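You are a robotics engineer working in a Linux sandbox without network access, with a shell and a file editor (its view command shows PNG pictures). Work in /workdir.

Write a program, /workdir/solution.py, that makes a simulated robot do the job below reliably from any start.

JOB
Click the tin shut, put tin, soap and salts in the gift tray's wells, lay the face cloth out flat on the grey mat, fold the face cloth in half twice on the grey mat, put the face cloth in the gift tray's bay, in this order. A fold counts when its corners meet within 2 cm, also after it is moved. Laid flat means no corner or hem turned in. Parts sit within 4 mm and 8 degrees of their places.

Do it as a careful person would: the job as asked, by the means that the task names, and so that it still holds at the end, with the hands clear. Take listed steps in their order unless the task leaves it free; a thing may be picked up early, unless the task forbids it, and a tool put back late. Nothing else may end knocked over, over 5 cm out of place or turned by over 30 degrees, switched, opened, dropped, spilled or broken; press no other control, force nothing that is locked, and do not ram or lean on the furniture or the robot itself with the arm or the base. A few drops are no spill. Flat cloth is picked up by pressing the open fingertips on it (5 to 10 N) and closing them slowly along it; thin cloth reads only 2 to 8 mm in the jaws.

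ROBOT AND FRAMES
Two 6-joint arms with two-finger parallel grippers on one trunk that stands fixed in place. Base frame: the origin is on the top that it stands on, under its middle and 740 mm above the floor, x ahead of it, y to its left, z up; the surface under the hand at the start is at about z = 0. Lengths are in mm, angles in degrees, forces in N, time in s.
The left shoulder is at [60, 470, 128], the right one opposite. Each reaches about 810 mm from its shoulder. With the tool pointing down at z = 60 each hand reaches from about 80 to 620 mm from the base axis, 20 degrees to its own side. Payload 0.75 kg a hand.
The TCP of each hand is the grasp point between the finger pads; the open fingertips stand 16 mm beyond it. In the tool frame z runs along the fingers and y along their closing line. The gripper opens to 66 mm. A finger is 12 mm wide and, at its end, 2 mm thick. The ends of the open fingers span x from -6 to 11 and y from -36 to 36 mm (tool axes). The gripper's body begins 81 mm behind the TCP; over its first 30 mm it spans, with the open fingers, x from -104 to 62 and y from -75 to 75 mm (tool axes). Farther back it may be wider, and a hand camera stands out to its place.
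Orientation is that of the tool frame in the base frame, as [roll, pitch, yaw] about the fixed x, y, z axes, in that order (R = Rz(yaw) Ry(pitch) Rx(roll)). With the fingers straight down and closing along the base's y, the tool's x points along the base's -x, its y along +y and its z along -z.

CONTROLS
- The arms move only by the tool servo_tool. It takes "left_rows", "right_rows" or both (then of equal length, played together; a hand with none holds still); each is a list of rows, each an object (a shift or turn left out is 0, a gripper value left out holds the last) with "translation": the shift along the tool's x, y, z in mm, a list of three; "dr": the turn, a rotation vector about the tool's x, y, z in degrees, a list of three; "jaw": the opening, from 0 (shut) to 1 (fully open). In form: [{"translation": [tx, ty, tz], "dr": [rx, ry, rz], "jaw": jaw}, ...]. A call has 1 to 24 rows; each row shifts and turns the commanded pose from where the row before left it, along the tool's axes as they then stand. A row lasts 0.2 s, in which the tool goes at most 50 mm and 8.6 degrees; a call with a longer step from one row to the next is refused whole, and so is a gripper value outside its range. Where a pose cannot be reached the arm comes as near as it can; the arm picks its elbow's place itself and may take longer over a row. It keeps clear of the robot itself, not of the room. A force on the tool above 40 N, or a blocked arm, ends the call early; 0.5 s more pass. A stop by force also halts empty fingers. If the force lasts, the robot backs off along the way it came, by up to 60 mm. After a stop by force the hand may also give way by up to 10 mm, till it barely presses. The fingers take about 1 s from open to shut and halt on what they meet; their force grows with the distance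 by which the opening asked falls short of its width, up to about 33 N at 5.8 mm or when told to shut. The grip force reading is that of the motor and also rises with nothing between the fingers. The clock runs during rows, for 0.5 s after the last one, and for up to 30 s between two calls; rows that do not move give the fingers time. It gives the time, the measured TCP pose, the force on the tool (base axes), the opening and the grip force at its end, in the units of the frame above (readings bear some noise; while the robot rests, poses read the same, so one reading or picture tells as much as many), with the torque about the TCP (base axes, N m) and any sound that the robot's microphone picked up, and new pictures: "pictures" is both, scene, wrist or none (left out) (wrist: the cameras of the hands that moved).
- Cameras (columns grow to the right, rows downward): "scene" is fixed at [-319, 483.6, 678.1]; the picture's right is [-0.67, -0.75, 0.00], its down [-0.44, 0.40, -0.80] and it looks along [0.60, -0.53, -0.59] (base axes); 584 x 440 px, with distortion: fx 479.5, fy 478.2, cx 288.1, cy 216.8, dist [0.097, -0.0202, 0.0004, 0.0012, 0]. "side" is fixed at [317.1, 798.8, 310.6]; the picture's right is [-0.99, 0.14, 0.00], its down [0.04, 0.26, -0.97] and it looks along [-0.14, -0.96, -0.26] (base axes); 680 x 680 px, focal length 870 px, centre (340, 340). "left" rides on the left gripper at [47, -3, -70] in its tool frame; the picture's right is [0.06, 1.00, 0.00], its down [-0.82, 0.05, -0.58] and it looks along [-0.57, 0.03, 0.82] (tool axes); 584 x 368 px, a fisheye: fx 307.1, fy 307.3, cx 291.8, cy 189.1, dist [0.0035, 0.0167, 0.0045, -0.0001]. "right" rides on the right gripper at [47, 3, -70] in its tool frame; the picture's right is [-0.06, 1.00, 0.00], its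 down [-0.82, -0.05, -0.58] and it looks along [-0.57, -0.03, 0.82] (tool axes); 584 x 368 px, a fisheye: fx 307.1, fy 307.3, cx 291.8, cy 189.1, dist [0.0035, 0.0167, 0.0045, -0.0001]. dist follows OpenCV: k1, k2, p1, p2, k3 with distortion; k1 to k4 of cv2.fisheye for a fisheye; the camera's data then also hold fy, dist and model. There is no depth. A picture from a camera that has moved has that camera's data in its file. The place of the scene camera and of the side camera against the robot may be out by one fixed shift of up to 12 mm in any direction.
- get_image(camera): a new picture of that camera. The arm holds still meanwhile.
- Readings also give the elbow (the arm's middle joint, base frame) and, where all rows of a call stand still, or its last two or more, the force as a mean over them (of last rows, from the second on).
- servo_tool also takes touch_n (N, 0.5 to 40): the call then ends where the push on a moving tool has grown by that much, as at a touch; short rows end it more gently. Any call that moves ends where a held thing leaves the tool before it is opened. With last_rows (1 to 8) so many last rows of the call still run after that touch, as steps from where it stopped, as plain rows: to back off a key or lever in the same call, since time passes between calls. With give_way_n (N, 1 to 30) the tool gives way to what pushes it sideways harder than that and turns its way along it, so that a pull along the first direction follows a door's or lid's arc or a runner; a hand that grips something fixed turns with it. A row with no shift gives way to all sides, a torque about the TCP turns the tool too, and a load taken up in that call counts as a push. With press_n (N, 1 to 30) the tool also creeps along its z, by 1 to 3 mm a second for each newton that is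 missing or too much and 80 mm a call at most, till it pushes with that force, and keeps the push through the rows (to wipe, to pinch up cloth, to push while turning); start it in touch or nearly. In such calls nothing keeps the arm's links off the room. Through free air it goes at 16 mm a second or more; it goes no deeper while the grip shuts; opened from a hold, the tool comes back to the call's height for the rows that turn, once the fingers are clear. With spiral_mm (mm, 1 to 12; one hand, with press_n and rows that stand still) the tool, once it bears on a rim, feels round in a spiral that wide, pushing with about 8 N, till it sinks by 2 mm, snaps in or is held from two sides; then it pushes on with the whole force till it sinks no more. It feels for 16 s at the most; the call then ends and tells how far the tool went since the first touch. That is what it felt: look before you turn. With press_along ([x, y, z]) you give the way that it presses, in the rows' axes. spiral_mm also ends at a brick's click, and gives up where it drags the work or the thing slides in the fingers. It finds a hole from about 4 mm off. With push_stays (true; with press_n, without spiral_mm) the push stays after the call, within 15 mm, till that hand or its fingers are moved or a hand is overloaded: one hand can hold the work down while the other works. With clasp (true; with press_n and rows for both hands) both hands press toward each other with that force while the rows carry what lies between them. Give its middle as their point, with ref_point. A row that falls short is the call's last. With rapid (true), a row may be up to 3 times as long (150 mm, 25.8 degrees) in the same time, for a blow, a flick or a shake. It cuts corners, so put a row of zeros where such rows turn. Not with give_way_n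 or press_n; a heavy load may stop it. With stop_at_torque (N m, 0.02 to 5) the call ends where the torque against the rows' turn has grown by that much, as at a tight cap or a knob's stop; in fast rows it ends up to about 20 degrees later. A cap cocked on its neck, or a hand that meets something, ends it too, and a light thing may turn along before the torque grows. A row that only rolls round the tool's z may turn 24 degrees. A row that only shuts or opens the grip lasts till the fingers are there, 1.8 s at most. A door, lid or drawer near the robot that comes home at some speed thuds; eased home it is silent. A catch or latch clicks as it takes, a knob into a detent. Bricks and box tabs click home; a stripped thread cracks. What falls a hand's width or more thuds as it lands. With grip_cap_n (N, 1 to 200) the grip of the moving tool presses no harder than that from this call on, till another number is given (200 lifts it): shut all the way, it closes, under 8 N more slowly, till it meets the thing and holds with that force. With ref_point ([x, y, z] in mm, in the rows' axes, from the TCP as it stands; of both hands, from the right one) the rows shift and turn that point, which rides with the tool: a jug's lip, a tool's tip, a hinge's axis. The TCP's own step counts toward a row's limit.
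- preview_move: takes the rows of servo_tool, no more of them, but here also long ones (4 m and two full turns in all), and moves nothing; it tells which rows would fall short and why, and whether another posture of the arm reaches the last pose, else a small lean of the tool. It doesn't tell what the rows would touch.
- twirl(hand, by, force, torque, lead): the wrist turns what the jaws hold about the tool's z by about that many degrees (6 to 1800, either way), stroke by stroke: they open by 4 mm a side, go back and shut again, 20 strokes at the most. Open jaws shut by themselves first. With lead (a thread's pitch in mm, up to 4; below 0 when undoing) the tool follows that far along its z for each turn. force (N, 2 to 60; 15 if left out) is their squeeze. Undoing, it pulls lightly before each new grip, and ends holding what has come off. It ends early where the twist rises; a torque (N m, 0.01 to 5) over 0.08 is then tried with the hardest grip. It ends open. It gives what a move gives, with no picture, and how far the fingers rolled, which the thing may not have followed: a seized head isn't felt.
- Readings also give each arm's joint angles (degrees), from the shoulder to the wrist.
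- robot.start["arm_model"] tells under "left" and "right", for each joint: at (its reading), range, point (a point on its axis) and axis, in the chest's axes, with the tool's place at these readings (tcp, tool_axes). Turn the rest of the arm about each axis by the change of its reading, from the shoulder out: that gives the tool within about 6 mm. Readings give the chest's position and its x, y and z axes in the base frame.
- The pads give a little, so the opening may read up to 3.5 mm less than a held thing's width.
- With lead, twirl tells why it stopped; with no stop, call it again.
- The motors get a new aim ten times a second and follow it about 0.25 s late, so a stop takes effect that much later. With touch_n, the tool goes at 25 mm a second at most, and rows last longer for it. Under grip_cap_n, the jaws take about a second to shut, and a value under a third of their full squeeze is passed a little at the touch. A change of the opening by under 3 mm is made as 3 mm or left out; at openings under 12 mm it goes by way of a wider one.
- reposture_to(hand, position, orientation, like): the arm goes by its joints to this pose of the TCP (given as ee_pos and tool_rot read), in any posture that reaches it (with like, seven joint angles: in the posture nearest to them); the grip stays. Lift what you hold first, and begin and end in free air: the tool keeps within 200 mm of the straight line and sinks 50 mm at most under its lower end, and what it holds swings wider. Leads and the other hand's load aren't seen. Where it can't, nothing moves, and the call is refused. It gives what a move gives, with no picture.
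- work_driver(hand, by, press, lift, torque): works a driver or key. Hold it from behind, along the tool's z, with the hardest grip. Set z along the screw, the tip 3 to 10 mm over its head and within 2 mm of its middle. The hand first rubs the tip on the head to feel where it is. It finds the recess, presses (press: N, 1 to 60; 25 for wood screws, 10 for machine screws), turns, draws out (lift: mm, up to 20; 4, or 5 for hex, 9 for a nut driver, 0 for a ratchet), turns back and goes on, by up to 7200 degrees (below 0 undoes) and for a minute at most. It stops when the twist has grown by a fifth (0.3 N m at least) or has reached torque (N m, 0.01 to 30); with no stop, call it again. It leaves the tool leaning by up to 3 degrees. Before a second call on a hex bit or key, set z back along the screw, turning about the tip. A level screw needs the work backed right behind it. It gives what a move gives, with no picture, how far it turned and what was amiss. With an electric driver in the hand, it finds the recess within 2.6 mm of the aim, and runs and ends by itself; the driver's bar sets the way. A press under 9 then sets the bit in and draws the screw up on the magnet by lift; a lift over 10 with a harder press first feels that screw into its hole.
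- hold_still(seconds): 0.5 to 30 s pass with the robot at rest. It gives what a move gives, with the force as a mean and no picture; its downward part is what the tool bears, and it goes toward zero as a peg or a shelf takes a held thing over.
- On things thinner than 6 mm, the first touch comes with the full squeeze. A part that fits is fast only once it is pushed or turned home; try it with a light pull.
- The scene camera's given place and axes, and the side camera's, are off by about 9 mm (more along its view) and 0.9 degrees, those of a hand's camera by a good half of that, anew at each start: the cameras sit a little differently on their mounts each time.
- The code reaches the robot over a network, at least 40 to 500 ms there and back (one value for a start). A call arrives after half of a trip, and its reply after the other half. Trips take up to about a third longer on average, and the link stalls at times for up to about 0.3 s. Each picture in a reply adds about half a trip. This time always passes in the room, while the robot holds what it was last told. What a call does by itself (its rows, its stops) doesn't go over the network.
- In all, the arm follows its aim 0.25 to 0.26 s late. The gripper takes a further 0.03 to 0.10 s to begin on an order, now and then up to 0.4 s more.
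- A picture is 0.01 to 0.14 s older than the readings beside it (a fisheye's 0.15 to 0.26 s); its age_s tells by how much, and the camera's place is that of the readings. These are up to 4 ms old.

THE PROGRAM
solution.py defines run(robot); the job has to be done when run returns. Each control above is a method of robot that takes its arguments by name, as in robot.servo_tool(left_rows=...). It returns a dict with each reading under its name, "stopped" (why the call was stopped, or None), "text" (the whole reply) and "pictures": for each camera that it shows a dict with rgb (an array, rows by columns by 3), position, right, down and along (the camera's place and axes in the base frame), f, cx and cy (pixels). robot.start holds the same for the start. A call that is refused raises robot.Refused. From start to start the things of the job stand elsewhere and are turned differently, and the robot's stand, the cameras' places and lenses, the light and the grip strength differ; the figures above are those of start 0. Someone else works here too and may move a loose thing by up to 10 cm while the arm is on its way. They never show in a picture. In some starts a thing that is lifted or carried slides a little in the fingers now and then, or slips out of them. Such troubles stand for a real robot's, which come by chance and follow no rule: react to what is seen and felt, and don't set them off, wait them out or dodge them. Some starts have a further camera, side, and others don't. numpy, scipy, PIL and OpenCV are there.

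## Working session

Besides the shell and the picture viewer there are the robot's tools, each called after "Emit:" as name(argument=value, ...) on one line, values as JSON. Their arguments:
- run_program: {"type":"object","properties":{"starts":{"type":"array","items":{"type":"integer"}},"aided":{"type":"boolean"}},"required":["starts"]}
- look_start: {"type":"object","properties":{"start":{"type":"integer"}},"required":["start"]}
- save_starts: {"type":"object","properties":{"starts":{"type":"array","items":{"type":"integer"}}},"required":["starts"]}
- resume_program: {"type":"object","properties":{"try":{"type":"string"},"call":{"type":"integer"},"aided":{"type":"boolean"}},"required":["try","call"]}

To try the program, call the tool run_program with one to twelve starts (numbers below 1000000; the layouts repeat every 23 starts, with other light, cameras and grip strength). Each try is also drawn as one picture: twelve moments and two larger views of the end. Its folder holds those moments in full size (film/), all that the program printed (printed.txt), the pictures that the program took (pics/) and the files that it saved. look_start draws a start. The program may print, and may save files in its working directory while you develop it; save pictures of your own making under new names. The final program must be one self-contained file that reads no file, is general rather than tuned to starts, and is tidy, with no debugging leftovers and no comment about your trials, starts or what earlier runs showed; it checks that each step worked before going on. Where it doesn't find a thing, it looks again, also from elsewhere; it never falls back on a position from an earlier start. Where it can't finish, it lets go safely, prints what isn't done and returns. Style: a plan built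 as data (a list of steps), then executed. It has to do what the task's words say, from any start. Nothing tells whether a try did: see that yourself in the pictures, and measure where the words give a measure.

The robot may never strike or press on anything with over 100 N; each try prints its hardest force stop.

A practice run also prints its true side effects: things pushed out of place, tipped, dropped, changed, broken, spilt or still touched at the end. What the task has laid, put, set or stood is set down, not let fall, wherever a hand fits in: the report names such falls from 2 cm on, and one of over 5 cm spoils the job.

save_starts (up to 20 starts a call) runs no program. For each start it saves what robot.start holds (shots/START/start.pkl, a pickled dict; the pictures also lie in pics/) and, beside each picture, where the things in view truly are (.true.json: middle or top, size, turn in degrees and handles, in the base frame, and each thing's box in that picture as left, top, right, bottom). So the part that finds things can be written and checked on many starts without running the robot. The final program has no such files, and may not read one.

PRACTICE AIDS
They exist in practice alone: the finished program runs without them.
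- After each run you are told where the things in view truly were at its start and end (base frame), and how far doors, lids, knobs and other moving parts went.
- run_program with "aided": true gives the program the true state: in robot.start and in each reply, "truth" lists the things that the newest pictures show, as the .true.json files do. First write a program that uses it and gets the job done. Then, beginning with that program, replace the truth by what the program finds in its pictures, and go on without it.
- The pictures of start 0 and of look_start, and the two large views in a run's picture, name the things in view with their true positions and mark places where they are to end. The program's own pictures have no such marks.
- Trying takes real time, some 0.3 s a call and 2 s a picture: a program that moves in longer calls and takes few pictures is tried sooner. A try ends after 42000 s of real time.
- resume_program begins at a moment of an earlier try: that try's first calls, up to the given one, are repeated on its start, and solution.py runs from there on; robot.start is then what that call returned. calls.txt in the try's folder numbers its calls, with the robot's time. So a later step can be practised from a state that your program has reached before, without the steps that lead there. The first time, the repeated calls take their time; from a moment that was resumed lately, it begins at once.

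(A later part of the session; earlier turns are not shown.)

```bash
cd /workdir; ls; ls src; wc -l src/*; diff -r src tmp/src_075; cat dev/final.sh
```

```text
dev
pics
runs
shots
sim
solution.py
src
start0
tmp
a_base.py
b_rig.py
c_edges.py
d_world.py
e_cloth_view.py
f_parts_view.py
g_packer.py
h_hands.py
i_folder.py
z_plan.py
   291 src/a_base.py
    86 src/b_rig.py
   229 src/c_edges.py
   250 src/d_world.py
   181 src/e_cloth_view.py
   149 src/f_parts_view.py
   395 src/g_packer.py
   299 src/h_hands.py
   311 src/i_folder.py
    60 src/z_plan.py
  2251 total
diff -r src/h_hands.py tmp/src_075/h_hands.py
9,11c9,10
<     GAP, DRAG, RISE, LEAN, OPEN, SKIM = 60.0, 25.0, 85.0, 45, 40.0, 3.0
<     DEPTH, PRESS, EDGE = {1: 46.0, 2: 43.0}, {1: 6.0, 2: 3.5}, {1: 3.0, 2: 15.0}  # by the number of layers
<     FLAP = {1: (0.2, 53.0), 2: (0.15, 36.5)}
---
>     DEPTH, GAP, DRAG, RISE, LEAN, OPEN = 46.0, 60.0, 25.0, 85.0, 45, 40.0
>     FLAP, EDGE, SKIM = {1: (0.2, 53.0), 2: (0.15, 39.0)}, {1: 3.0, 2: 15.0}, 3.0
24c23
<         point = self.corner + self.along * self.inset + self.way * (self.DEPTH[self.layers] - self.GAP / 2)
---
>         point = self.corner + self.along * self.inset + self.way * (self.DEPTH - self.GAP / 2)
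273c272
<         self.pinch({hem.arm: hem.grip() for hem in hems}, thickness + 3, Hem.PRESS[hems[0].layers], Hem.GAP)
---
>         self.pinch({hem.arm: hem.grip() for hem in hems}, thickness + 3, 6, Hem.GAP)
diff -r src/i_folder.py tmp/src_075/i_folder.py
8c8
<     SKEW, OVER_RIGHT, OVER_LEFT, ASIDE = 7.4, 5.0, -3.0, -1.9
---
>     SKEW, OVER_RIGHT, OVER_LEFT, ASIDE = 7.8, 5.5, -2.5, -3.4
#!/bin/bash
# the self-contained program: no DEBUG lines, no wrapper
cd /workdir
cat src/[a-z]_*.py | grep -v '# DEBUG$' | sed 's/print("! /print("/' > solution.py
python3 -c "import ast;ast.parse(open('solution.py').read())" && wc -l solution.py && grep -n 'print(' solution.py
```

```bash
cd /workdir; cp tmp/src_075/h_hands.py src/h_hands.py; cp tmp/final_075.py solution.py; cat src/a_base.py src/b_rig.py
```

```text
"""Pack the gift tray: shut the tin, fill the wells, then lay out, fold and pack the face cloth.

Both arms are first calibrated on the tray and the mat, as their own cameras see them. The left hand
handles the small parts. The cloth is rubbed flat, folded by turning its hems over, and carried by its
four corners.
"""

import copy
import math
from collections import namedtuple
from functools import partial
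from itertools import islice, product

import cv2
import numpy as np
from scipy import ndimage
from scipy.optimize import least_squares
from scipy.spatial.transform import Rotation


class Trouble(Exception):
    """A step that could not be done."""


# ---------------------------------------------------------------- geometry

def turn(vector):
    """Rotation matrix of a rotation vector in degrees."""
    return cv2.Rodrigues(np.radians(np.asarray(vector, float)))[0]


def turn_of(matrix):
    return np.degrees(Rotation.from_matrix(matrix).as_rotvec())


def frame(position, rotation=None):
    matrix = np.eye(4)
    matrix[:3, 3] = position
    if rotation is not None:
        matrix[:3, :3] = rotation
    return matrix


def flat_frame(x, y, yaw, z=0.0):
    return frame([x, y, z], turn([0, 0, yaw]))


def nudge(step):
    """The frame of a shift and a rotation vector, six numbers."""
    return frame(step[:3], turn(step[3:]))


def inverse(matrix):
    return frame(-matrix[:3, :3].T @ matrix[:3, 3], matrix[:3, :3].T)


def carry(matrix, points):
    return np.asarray(points, float) @ matrix[:3, :3].T + matrix[:3, 3]


def raised(points, z):
    points = np.asarray(points, float)[..., :2]
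    return np.concatenate([points, np.full(points.shape[:-1] + (1,), float(z))], -1)


def norm(vector):
    return np.linalg.norm(vector, axis=-1)


def unit(vector):
    vector = np.asarray(vector, float)
    return vector / (norm(vector)[..., None] + 1e-12)


def bearing(vector):
    return math.degrees(math.atan2(vector[1], vector[0]))


def heading(angle):
    return np.array([math.cos(math.radians(angle)), math.sin(math.radians(angle))])


def across(vector):
    """The vector turned left by a right angle."""
    vector = np.asarray(vector, float)
    return np.stack([-vector[..., 1], vector[..., 0]], -1)


def wrap(angle, period=360.0):
    return (angle + period / 2) % period - period / 2


def distance_to_leg(point, start, end):
    way = end - start
    return norm(start + way * np.clip((point - start) @ way / (way @ way + 1e-9), 0, 1) - point)


def outside_box(points, centre, size):
    """How far points lie outside a box; below 0 inside it."""
    return (np.abs(points[..., :2] - np.asarray(centre)) - np.asarray(size) / 2).max(-1)


# ---------------------------------------------------------------- cameras

class Camera:
    """A picture with its lens; `place` takes camera axes to the base frame."""

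    def __init__(self, picture):
        axes = np.array([picture["right"], picture["down"], picture["along"]], float).T
        self.rgb = np.asarray(picture["rgb"])
        self.place = frame(picture["position"], Rotation.from_matrix(axes).as_matrix())
        self.focal = np.array([picture["f"], picture.get("fy", picture["f"])], float)
        self.centre = np.array([picture["cx"], picture["cy"]], float)
        self.dist = np.array(picture.get("dist", np.zeros(5)), float)
        self.fisheye = picture.get("model") == "fisheye"

    def _stretch(self, angle):
        k, square = self.dist, angle * angle
        return 1 + square * (k[0] + square * (k[1] + square * (k[2] + square * k[3])))

    def project(self, local):
        """Pixels of points given in camera axes."""
        if self.fisheye:
            radius = np.hypot(local[..., 0], local[..., 1]) + 1e-9
            angle = np.arctan2(radius, local[..., 2])
            flat = local[..., :2] * (angle * self._stretch(angle) / radius)[..., None]
        else:
            k, depth = self.dist, np.maximum(local[..., 2], 1e-3)
            x, y = local[..., 0] / depth, local[..., 1] / depth
            square = np.minimum(x * x + y * y, 2.0)
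            gain = 1 + square * (k[0] + square * (k[1] + square * k[4]))
            flat = np.stack([x * gain + 2 * k[2] * x * y + k[3] * (square + 2 * x * x),
                             y * gain + k[2] * (square + 2 * y * y) + 2 * k[3] * x * y], -1)
        return flat * self.focal + self.centre

    def pixels(self, points):
        return self.project(carry(inverse(self.place), points))

    def rays(self, pixels):
        """Unit rays of pixels, in camera axes."""
        pixels = np.asarray(pixels, float)
        flat = (pixels - self.centre) / self.focal
        if self.fisheye:
            radius = norm(flat) + 1e-9
            angle = radius
            for _ in range(8):
                angle = radius / self._stretch(angle)
            return np.concatenate([flat * (np.sin(angle) / radius)[..., None], np.cos(angle)[..., None]], -1)
        rays = raised(flat, 1)
        for _ in range(6):
            rays[..., :2] += (pixels - self.project(rays)) / self.focal
        return unit(rays)

    def on_plane(self, pixels, z):
        """Where the pixels' rays meet the level plane at height z."""
        rays = self.rays(pixels) @ self.place[:3, :3].T
        return self.place[:3, 3] + rays * ((z - self.place[2, 3]) / np.minimum(rays[..., 2], -1e-3))[..., None]


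# ---------------------------------------------------------------- arms

DOWN = np.diag([-1.0, 1.0, -1.0])
TIP = np.array([3.5, 0.0, 15.5])
FULL_GAP = 66.0
JOINTS = [0, 1, 3, 4, 5, 6]
JOINT_LAG = np.array([0.1, 0.52, 0.35, 0.07, 0.1, 0.06])


def stance(point, z, yaw, lean=(0.0, 0.0)):
    """A hand's pose: the point between the fingertips, the way its camera faces, and
    the level vector (degrees) by which the fingers point away from straight down."""
    return np.array([point[0], point[1], z, yaw, lean[0], lean[1]], float)


def tool_frame(pose):
    rotation = turn([pose[5], -pose[4], 0]) @ turn([0, 0, pose[3]]) @ DOWN
    return frame(pose[:3] - rotation @ TIP, rotation)


def stance_of(tool, near):
    """The pose of a tool frame, with the equivalent of its yaw that is nearest to `near`."""
    fingers = tool[:3, 2]
    lean = unit(fingers[:2]) * math.degrees(math.atan2(norm(fingers[:2]), -fingers[2]))
    upright = turn([lean[1], -lean[0], 0]).T @ tool[:3, :3]
    tip = carry(tool, TIP)
    return stance(tip, tip[2], near + wrap(bearing(-upright[:, 0]) - near), lean)


def swung(pose, lean):
    """The pose with the fingers swung about their tips by a further lean."""
    rotation = turn([lean[1], -lean[0], 0]) @ tool_frame(pose)[:3, :3]
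    return stance_of(frame(pose[:3] - rotation @ TIP, rotation), pose[3])


def shifted(pose, shift=(0.0, 0.0), up=0.0):
    return pose + np.array([shift[0], shift[1], up, 0, 0, 0])


class Arm:
    """One arm's kinematics, its readings and the joint offsets found by calibration."""

    def __init__(self, side, start):
        model = start["arm_model"][side]
        chest = frame(start["chest position"], np.array(start["chest axes"], float).T)
        self.side = side
        self.zero = np.array(model["at"], float)[JOINTS]
        self.limits = np.array(model["range"], float)[JOINTS]
        self.points = carry(chest, np.array(model["point"])[JOINTS])
        self.axes = unit(np.array(model["axis"], float)[JOINTS]) @ chest[:3, :3].T
        self.home = chest @ frame(model["tcp"], Rotation.from_matrix(np.array(model["tool_axes"]).T).as_matrix())
        self.base = self.points[0, :2]
        self.span = norm(self.points[2] - self.points[1]) + norm(self.points[4] - self.points[2])
        self.hand_length = norm(self.home[:3, 3] - self.points[4])
        self.offsets = np.zeros(6)
        self.update(start)
        self.given_mount = inverse(self.read) @ Camera(start["pictures"][side]).place
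        self.mount = self.given_mount
        self.goal = self.pose()
        self.aimed, self.drift = self.joints, np.zeros(6)

    def update(self, reply):
        side = self.side
        rotation = Rotation.from_euler("xyz", reply[side + "_tool_rot"], degrees=True).as_matrix()
        self.read = frame(reply[side + "_ee_pos"], rotation)
        self.joints = np.array(reply[side + "_joint angles"], float)[JOINTS]
        self.force = np.array(reply[side + "_ft_force"], float)
        self.gap = float(reply[side + "_finger_gap"])
        self.grip = float(reply[side + "_grasp_force"])

    def chain(self, joints):
        """The tool's frame and each joint's axis and point at these joint angles."""
        moved, axes, points = np.eye(4), [], []
        for axis, point, angle in zip(self.axes, self.points, joints - self.zero):
            axes.append(moved[:3, :3] @ axis)
            points.append(carry(moved, point))
            rotation = turn(axis * angle)
            moved = moved @ frame(point - rotation @ point, rotation)
        return moved @ self.home, np.array(axes), np.array(points)

    def tool(self, joints):
        return self.chain(joints)[0]

    def solve(self, target, joints):
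        """Joint angles for a tool frame, starting from `joints`, and the miss in mm."""
        for _ in range(40):
            now, axes, points = self.chain(joints)
            miss = np.r_[target[:3, 3] - now[:3, 3], 200 * np.radians(turn_of(target[:3, :3] @ now[:3, :3].T))]
            if norm(miss) < 0.02:
                break
            slope = np.r_[np.cross(axes, now[:3, 3] - points).T, 200 * axes.T]
            step = np.degrees(np.linalg.solve(slope.T @ slope + 25 * np.eye(6), slope.T @ miss))
            joints = np.clip(joints + step * min(1.0, 20 / np.abs(step).max()), *self.limits.T)
        return joints, norm(miss)

    def correction(self, joints, offsets=None):
        """Takes a frame on the hand from where it is read to where it truly is."""
        offsets = self.offsets if offsets is None else offsets
        return self.tool(joints + offsets) @ inverse(self.tool(joints))

    def true_tool(self):
        return self.correction(self.joints) @ self.read

    def outward(self, point):
        """Bearing of a point from the arm's base."""
        return bearing(np.asarray(point[:2]) - self.base)

    def facing(self, point, yaw, period=360.0):
        """The equivalent of `yaw` that turns the wrist least at that point."""
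        ahead = self.outward(point)
        return ahead + wrap(yaw - ahead, period)

    def pose(self):
        tool = self.true_tool()
        return stance_of(tool, self.outward(carry(tool, TIP)))

    def posture(self, pose):
        """Joint angles for a pose, elbow up and wrist unflipped, and the miss in mm."""
        joints = self.zero.copy()
        swing = self.outward(pose) - self.outward(self.home[:3, 3])
        joints[0] += swing * self.axes[0, 2]
        joints[5] += (pose[3] - swing - bearing(-self.home[:3, 0])) * self.axes[5, 2]
        return self.solve(tool_frame(pose), np.clip(joints, *self.limits.T))

    def reaches(self, pose):
        """Whether the pose is within reach, with room at the joints' ends."""
        wrist = carry(tool_frame(pose), [0, 0, -self.hand_length])
        if norm(wrist - self.points[1]) > self.span - 12 or abs(pose[3] - self.outward(pose)) > 175:
            return False
        joints, miss = self.posture(pose)
        room = np.minimum(joints - self.limits[:, 0], self.limits[:, 1] - joints)
        return bool(miss < 0.5 and room.min() > 6 and joints[4] > 12)


# ---------------------------------------------------------------- motion

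class Rig:
    """Both arms, moved along paths of true poses."""

    def __init__(self, robot):
        self.robot = robot
        self.left, self.right = Arm("left", robot.start), Arm("right", robot.start)
        self.reply = robot.start
        self.snaps = 0

    def call(self, name, **arguments):
        self.reply = getattr(self.robot, name)(**arguments)
        for arm in (self.left, self.right):
            arm.update(self.reply)
        self.snaps += any("snap" in line or "click" in line
                          for line in self.reply["text"].splitlines() if line.startswith("heard"))
        return self.reply

    def move(self, paths, speed=160.0, rest=1, jaw=None, **options):
        """Play `paths` (arm: list of poses, of equal length) together; True if not stopped."""
        tracks = {arm: [] for arm in paths}
        last = {arm: arm.goal for arm in paths}
        for poses in zip(*paths.values()):
            steps = [pose - last[arm] for arm, pose in zip(paths, poses)]
            count = max(1, *(math.ceil(max(norm(step[:3]) / (0.2 * speed), norm(step[3:]) / 7.0) - 1e-6)
                             for step in steps))
            for arm, step in zip(paths, steps):
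                tracks[arm] += [last[arm] + step * (k + 1) / count for k in range(count)]
                last[arm] = tracks[arm][-1]
        return self.play({arm: track + track[-1:] * rest for arm, track in tracks.items()}, jaw, **options)

    def go(self, arm, *poses, **options):
        return self.move({arm: poses}, **options)

    def lower(self, arm, pose, heights, **options):
        """Come down on a pose by steps; each step mends what the joints' friction left of the last."""
        return all(self.go(arm, shifted(pose, up=height), speed=60, **options) for height in heights)

    def stay(self, arms, count=1, jaw=None, **options):
        """Rows that stand still: to work the jaws, to press, or for a picture."""
        return self.play({arm: [None] * count for arm in arms}, jaw, **options)

    def play(self, tracks, jaw=None, pictures=None, **options):
        length = len(next(iter(tracks.values())))
        for first in range(0, length, 24):
            arguments = dict(options)
            if pictures and first + 24 >= length:
                arguments["pictures"] = pictures
            for arm, track in tracks.items():
                gaps = jaw.get(arm) if isinstance(jaw, dict) else jaw
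                gaps = list(gaps) if np.ndim(gaps) else [gaps]
                gaps = (gaps + gaps[-1:] * length)[first:first + 24]
                arguments[arm.side + "_rows"] = self.rows(arm, track[first:first + 24], gaps)
            reply = self.call("servo_tool", **arguments)
            stopped = reply["stopped"] or ("out of reach" in reply["text"]
                                           and any(norm((arm.pose() - arm.goal)[:3]) > 15 for arm in tracks))
            if stopped or "press_n" in options:
                for arm in tracks:
                    arm.goal = arm.pose()
            if stopped:
                return False
        return True

    @staticmethod
    def rows(arm, track, gaps):
        """Rows that take the arm through true poses (None stands still), leading each joint by its lag."""
        joints, _ = arm.solve(arm.read, arm.joints)
        joints = joints - 0.4 * np.clip(joints - arm.aimed, -0.2, 0.2)
        rows, command = [], arm.tool(joints + arm.drift * JOINT_LAG)
        for pose, gap in zip(track, gaps):
            shift = spin = np.zeros(3)
            if pose is not None:
                wanted = arm.solve(tool_frame(pose), joints + arm.offsets)[0] - arm.offsets
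                arm.drift = np.clip(arm.drift + (wanted - joints) / 0.12, -1, 1)
                joints, arm.aimed, arm.goal = wanted, wanted, pose
                step = inverse(command) @ arm.tool(joints + arm.drift * JOINT_LAG)
                shift, spin = (part * min(1.0, most / (norm(part) + 1e-9))
                               for part, most in ((step[:3, 3], 49.5), (turn_of(step[:3, :3]), 8.5)))
                command = command @ nudge(np.r_[shift, spin])
            rows.append({"translation": shift.tolist(), "dr": spin.tolist()})
            if gap is not None:
                rows[-1]["jaw"] = float(np.clip(gap / FULL_GAP, 0, 1))
        return rows
```

```bash
cd /workdir; cat src/d_world.py src/z_plan.py
```

```text
# ---------------------------------------------------------------- looking and calibrating

HAND_POINTS = np.array([[x, y, z] for x, y, z in (
    (3, -36, 12), (3, 36, 12), (3, -50, -45), (3, 50, -45), (25, -75, -85), (25, 75, -85), (-25, -75, -85),
    (-25, 75, -85), (62, 0, -85), (-104, -25, -95), (-104, 25, -95), (-104, 0, -140), (0, 0, -140), (0, 0, -200))])


def room_for_hand(pose, bases):
    """How far a hand at this pose stays from the mast and the arms' bases."""
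    points = carry(tool_frame(pose), HAND_POINTS)
    mast = norm(points[:, :2] + np.outer(np.maximum(points[:, 2] - 80, 0), [0.3, 0]))
    room = (mast - np.interp(points[:, 2], [60, 75, 95, 110], [50, 35, 35, 24])).min()
    for base in bases:
        room = min(room, (norm(points[:, :2] - base) - np.where(points[:, 2] < 25, 112, 78)).min())
    return room


def room_between(first, second):
    """How far two hands at these poses stay from each other."""
    way = unit(first[:2] - second[:2])
    near, far = (carry(tool_frame(pose), HAND_POINTS)[:, :2] @ way for pose in (second, first))
    return far.min() - near.max()


class Sighting:
    """A shape seen by a hand's camera, with the arm's readings at that moment."""

    def __init__(self, arm, thing, fit, play):
        self.arm, self.thing, self.local = arm, thing, fit.local
        self.joints, self.read = arm.joints, arm.read
        spread = 0.36 * np.linalg.inv(fit.information + np.diag([1e-3] * 3 + [1e-2] * 3))
        spread += np.diag(np.repeat(play, 3) ** 2)
        self.whiten = np.linalg.cholesky(np.linalg.inv(spread)).T


class World:
    """Where tray and mat are, and the arms' calibration against them."""

    def __init__(self, rig):
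        self.rig = rig
        self.arms = (rig.left, rig.right)
        self.places = {}
        self.sightings = []

    @property
    def tray(self):
        return self.places[TRAY]

    @property
    def mat(self):
        return self.places[MAT]

    def can_stand(self, arm, pose, room=15):
        return room_for_hand(pose, [other.base for other in self.arms]) > room and arm.reaches(pose)

    def headroom(self, pose):
        """How far the hand's body stays above the tray and the filled wells."""
        points = carry(inverse(self.tray) @ tool_frame(pose), HAND_POINTS[2:])
        tops = np.where(outside_box(points, (0, 0), TRAY_SIZE) < 12, TRAY_TOP, 0.0)
        tops[outside_box(points, (0, TIN_WELL[1]), (186, 60)) < 18] = 68
        return (points[:, 2] - tops).min()

    def rest_pose(self, arm):
        """Out of the other arm's way, high over the table."""
        point = arm.base + [210, -0.1 * arm.base[1]]
        return stance(point, 220, arm.outward(point))

    def park(self, arm, **options):
        rest = self.rest_pose(arm)
        if norm(arm.goal[:3] - rest[:3]) > 5 and not self.travel(arm, rest, **options):
            free = stance(arm.goal[:2] + [60, 0], arm.goal[2] + 80, arm.goal[3])
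            if not (self.rig.go(arm, free, speed=80) and self.travel(arm, rest, **options)):
                raise Trouble("the " + arm.side + " arm is held up")

    def within_reach(self, arm, pose):
        """The pose, drawn at its height toward the arm's rest as far as it must be."""
        way = (self.rest_pose(arm) - pose) * [1, 1, 0, 1, 1, 1]
        return next((pose + way * share for share in np.arange(0, 1, 0.04) if arm.reaches(pose + way * share)), pose)

    def travel(self, arm, pose, height=110, speed=220, **options):
        """Go to a pose by way of a safe height."""
        path = []
        if norm(pose[:2] - arm.goal[:2]) > 30:
            first, last = (shifted(end, up=max(height - end[2], 0)) for end in (arm.goal, pose))
            count = math.ceil(max(norm((last - first)[:3]) / 88, norm((last - first)[3:]) / 21))
            shares = np.linspace(0, 1, count + 1)[int(arm.goal[2] >= height):count + int(pose[2] < height)]
            path = [self.within_reach(arm, first + (last - first) * share) for share in shares]
        return self.rig.go(arm, *path, pose, speed=speed, **options)

    def vantage(self, arm, target, distance, twist, tilt, aim):
        """A pose near the wished one whose camera sees `target` at the angle `aim` from the fingers' line."""
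        wishes = sorted(((abs(more) / 30 + abs(lean) / 8 + (1 - near) * 14, more, lean, near)
                         for more in range(-150, 151, 30) for lean in (-16, -8, 0, 8, 16, 32, 48)
                         for near in (1.0, 0.9, 0.8)))
        for _, more, lean, near in wishes:
            yaw = arm.outward(target) + twist + more
            pose = stance((0, 0), 0, yaw, heading(yaw) * (tilt + lean))
            tool = tool_frame(pose)
            sight = tool[:3, :3] @ turn([0, -aim, 0])[:, 2]
            pose[:3] += raised(target, 0) - sight * distance * near - carry(tool, arm.mount[:3, 3])
            if pose[2] > 100 and abs(tilt + lean) < 40 and self.can_stand(arm, pose, 40):
                return pose
        return None

    def camera(self, arm):
        """The arm's newest picture, placed by the calibration."""
        if arm.side not in self.rig.reply["pictures"]:
            self.rig.stay([arm], 2, pictures="wrist")
        camera = Camera(self.rig.reply["pictures"][arm.side])
        camera.place = arm.true_tool() @ arm.mount
        return camera

    def look(self, arm, target, distance, twist, tilt, aim=30):
        """A picture of the target by that arm's camera, or None if it cannot get there."""
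        pose = self.vantage(arm, target, distance, twist, tilt, aim)
        if pose is None:
            return None
        other = self.arms[arm is self.arms[0]]
        if norm(other.goal[:2] - pose[:2]) < 330:
            self.park(other)
        self.travel(arm, pose, rest=2, jaw=FULL_GAP, pictures="wrist")
        return self.camera(arm)

    def clear_for(self, thing, camera):
        """The pixels in which nothing known hides the thing's edges."""
        clear = clear_mask(camera.rgb) & ~ndimage.binary_dilation(cloth_mask(camera.rgb), iterations=4)
        if thing is MAT and TRAY in self.places:
            clear &= ~box_mask(camera, self.tray, TRAY_SIZE, TRAY_TOP, 15)
        return clear

    def level(self, place):
        return flat_frame(place[0, 3], place[1, 3], bearing(place[:, 0]))

    def discover(self, arm, thing, spots, part):
        """Search the table for a thing, from one spot after another."""
        for spot, twist in spots:
            for enough in (part, 0.7 * part):
                camera = self.look(arm, spot, 430, twist, -28)
                if camera is None:
                    break
                fit = thing.find(camera, self.clear_for(thing, camera))
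                if thing.trusts(fit, enough):
                    self.places[thing] = self.level(camera.place @ fit.local)
                    self.note(arm, thing, fit)
                    return True
                if not thing.trusts(fit, 0.2):
                    break
                spot = (camera.place @ fit.local)[:2, 3]
        return False

    def note(self, arm, thing, fit):
        self.sightings.append(Sighting(arm, thing, fit, (0.1, 0.05) if thing is None else (0.7, 0.15)))
        self.adjust()

    def sight(self, arm, thing, camera):
        """Add the picture's view of a thing that is already known to the calibration."""
        clear = self.clear_for(thing, camera)
        fit = max((thing.fit(camera, self.places[thing], reach, clear) for reach in (8, 24)),
                  key=lambda fit: fit.agreed)
        if thing.trusts(fit, 0.25) and norm((camera.place @ fit.local - self.places[thing])[:3, 3]) < 45:
            self.note(arm, thing, fit)
            return True
        return False

    def follow_tray(self, camera, hidden=False, search=False):
        """Update the tray's place from a picture; False if the picture does not bear it out."""
        clear = clear_mask(camera.rgb) & ~ndimage.binary_dilation(cloth_mask(camera.rgb) | hidden, iterations=4)
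        fits = [TRAY.fit(camera, self.tray, reach, clear, True) for reach in (8, 24)]
        if search and max(fit.share for fit in fits) < 0.5:
            fits += [TRAY.fit(camera, place, 12, clear, True) for place in TRAY.search(camera, clear)]
        for fit in sorted(fits, key=lambda fit: -fit.agreed * fit.share):
            place = self.level(camera.place @ fit.local)
            moved = norm((place - self.tray)[:2, 3])
            share, agreed = (0.2, 14) if moved < 2 else (0.28, 20) if moved < 8 else (0.5, 70)
            print("   tray", fit.agreed, "%.2f" % fit.share, (inverse(self.tray) @ place)[:2, 3])  # DEBUG
            if fit.share > share and fit.agreed > agreed:
                self.places[TRAY] = place
                return True
        return False

    def sight_fingers(self, arm, camera):
        """Tie the camera to the fingertips that it sees."""
        fit = finger_edges(arm.gap).fit(camera, camera.place @ inverse(arm.mount), 8, np.ones(camera.rgb.shape[:2]))
        if fit.share > 0.8:
            self.note(arm, None, fit)

    def adjust(self):
        """Fit joint offsets, camera mounts and the things' places to all sightings."""
        things = list(self.places)
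        priors = np.tile([1.0, 0.7, 0.7, 2.5, 2.5, 2.5, 5, 5, 5, 0.5, 0.5, 0.5], 2)

        def unpack(values):
            arms = {arm: (part[:6], arm.given_mount @ nudge(part[6:]))
                    for arm, part in zip(self.arms, values[:24].reshape(2, 12))}
            places = {thing: self.places[thing] @ flat_frame(*part)
                      for thing, part in zip(things, values[24:].reshape(-1, 3))}
            return arms, places

        def misses(values):
            arms, places = unpack(values)
            rows = [values[:24] / priors]
            for seen in self.sightings:
                offsets, mount = arms[seen.arm]
                expected = inverse(mount)
                if seen.thing is not None:
                    expected = expected @ inverse(seen.arm.correction(seen.joints, offsets) @ seen.read)
                    expected = expected @ places[seen.thing]
                miss = expected @ inverse(seen.local)
                rows.append(seen.whiten @ np.r_[miss[:3, 3], turn_of(miss[:3, :3])])
            return np.concatenate(rows)

        mounts = [inverse(arm.given_mount) @ arm.mount for arm in self.arms]
        values = [np.r_[arm.offsets, mount[:3, 3], turn_of(mount[:3, :3])] for arm, mount in zip(self.arms, mounts)]
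        solved = least_squares(misses, np.concatenate(values + [np.zeros(3 * len(things))]),
                               loss="soft_l1", f_scale=2.0, max_nfev=12, ftol=1e-3)
        arms, self.places = unpack(solved.x)
        for arm, (offsets, mount) in arms.items():
            before = arm.pose()
            arm.offsets, arm.mount = offsets, mount
            arm.goal = arm.goal + arm.pose() - before
        print("   adjust", len(self.sightings), "chi %.2f" % np.abs(solved.fun).mean(), np.abs(solved.fun).max().round(1), solved.x[:24], self.tray[:2, 3])  # DEBUG

    def survey(self):
        """Find tray and mat, and calibrate each arm on several views of them."""
        left, right = self.arms
        self.rig.move({arm: [self.rest_pose(arm)] for arm in self.arms}, speed=220, jaw=FULL_GAP)
        if not self.discover(left, TRAY, [((260, 170), 90), ((260, 20), 150), ((200, 280), -150), ((400, 170), 150),
                                          ((150, 120), 150)], 0.45):
            raise Trouble("the gift tray was not found")
        for distance, twist, tilt in ((350, 150, -25), (260, 60, -5), (240, -30, 0), (330, -130, -15)):
            camera = self.look(left, self.tray[:2, 3], distance, twist, tilt)
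            if camera is not None and self.sight(left, TRAY, camera) and tilt >= -5:
                camera.place = left.true_tool() @ left.mount
                self.sight_fingers(left, camera)
        if not self.discover(right, MAT, [((190, -170), -150), ((190, -170), 150), ((300, -250), -150),
                                          ((250, -50), -150), ((250, -350), 150)], 0.5):
            raise Trouble("the grey mat was not found")
        between = (self.tray[:2, 3] + self.mat[:2, 3]) / 2
        for arm, target, distance, twist, tilt in (
                (right, self.mat[:2, 3], 370, -60, -20), (right, between, 350, 0, 10),
                (right, self.mat[:2, 3], 400, 60, -20), (right, self.mat[:2, 3], 310, 150, -5),
                (left, between, 380, -150, -35), (left, self.mat[:2, 3], 370, 0, 12)):
            camera = self.look(arm, target, distance, twist, tilt)
            for thing in (MAT, TRAY) if camera is not None else ():
                self.sight(arm, thing, camera)
                camera.place = arm.true_tool() @ arm.mount
            if camera is not None and arm is right and tilt >= -5:
                self.sight_fingers(arm, camera)


# ---------------------------------------------------------------- the plan

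Step = namedtuple("Step", "name action mend", defaults=[None])
MOST_MENDS = 4
UNREADABLE = (ValueError, ArithmeticError, IndexError, cv2.error)  # raised by a picture with too little in it


def plan(world):
    """The steps in their order. After a trouble, a step's `mend` tells which action to go on from."""
    packer = Packer(world)
    folder = Folder(world, packer)
    return [
        Step("find the gift tray and the grey mat", world.survey),
        Step("click the tin shut", packer.shut_tin),
        Step("put the tin in its well", partial(packer.fill_well, SHUT_TIN)),
        Step("put the soap in its well", partial(packer.fill_well, SOAP)),
        Step("put the salts in their well", partial(packer.fill_well, SALTS)),
        Step("make room on the mat", folder.make_room),
        Step("lay the face cloth out flat", folder.lay_flat, folder.next_action),
        Step("fold the face cloth in half", folder.fold_once, folder.next_action),
        Step("fold the face cloth in half again", folder.fold_twice, folder.next_action),
        Step("put the face cloth in the bay", folder.pack, folder.next_action),
        Step("have the gift tray where it stood", packer.put_tray_back),
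        Step("have the face cloth still folded", folder.inspect),
    ]


def clear_hands(world):
    """Set down whatever is held, let go, and take both hands up and away."""
    rig = world.rig
    for arm in world.arms:
        if arm.gap > 2 and arm.grip > 2:
            rig.go(arm, shifted(arm.goal, up=min(8 - arm.goal[2], 0)), touch_n=12)
            rig.stay([arm], 3, jaw=min(arm.gap + 30, FULL_GAP))
        if arm.goal[2] < 90:
            rig.go(arm, world.within_reach(arm, shifted(arm.goal, up=95 - arm.goal[2])), speed=100)
    for arm in world.arms[::-1]:
        world.travel(arm, world.rest_pose(arm))


def run(robot):
    world = World(Rig(robot))
    steps = plan(world)
    index, mends, troubled = 0, 0, False
    while index < len(steps):
        try:
            if troubled:
                index = [step.action for step in steps].index(steps[index].mend())
            steps[index].action()
            index, troubled = index + 1, False
        except (Trouble, robot.Refused, *UNREADABLE) as trouble:
            print("! could not " + steps[index].name + ":", trouble)
            clear_hands(world)
            mends, troubled = mends + 1, True
            if steps[index].mend is None or mends > MOST_MENDS:
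                print("! not done:", "; ".join(step.name for step in steps[index:]))
                return
    clear_hands(world)
```

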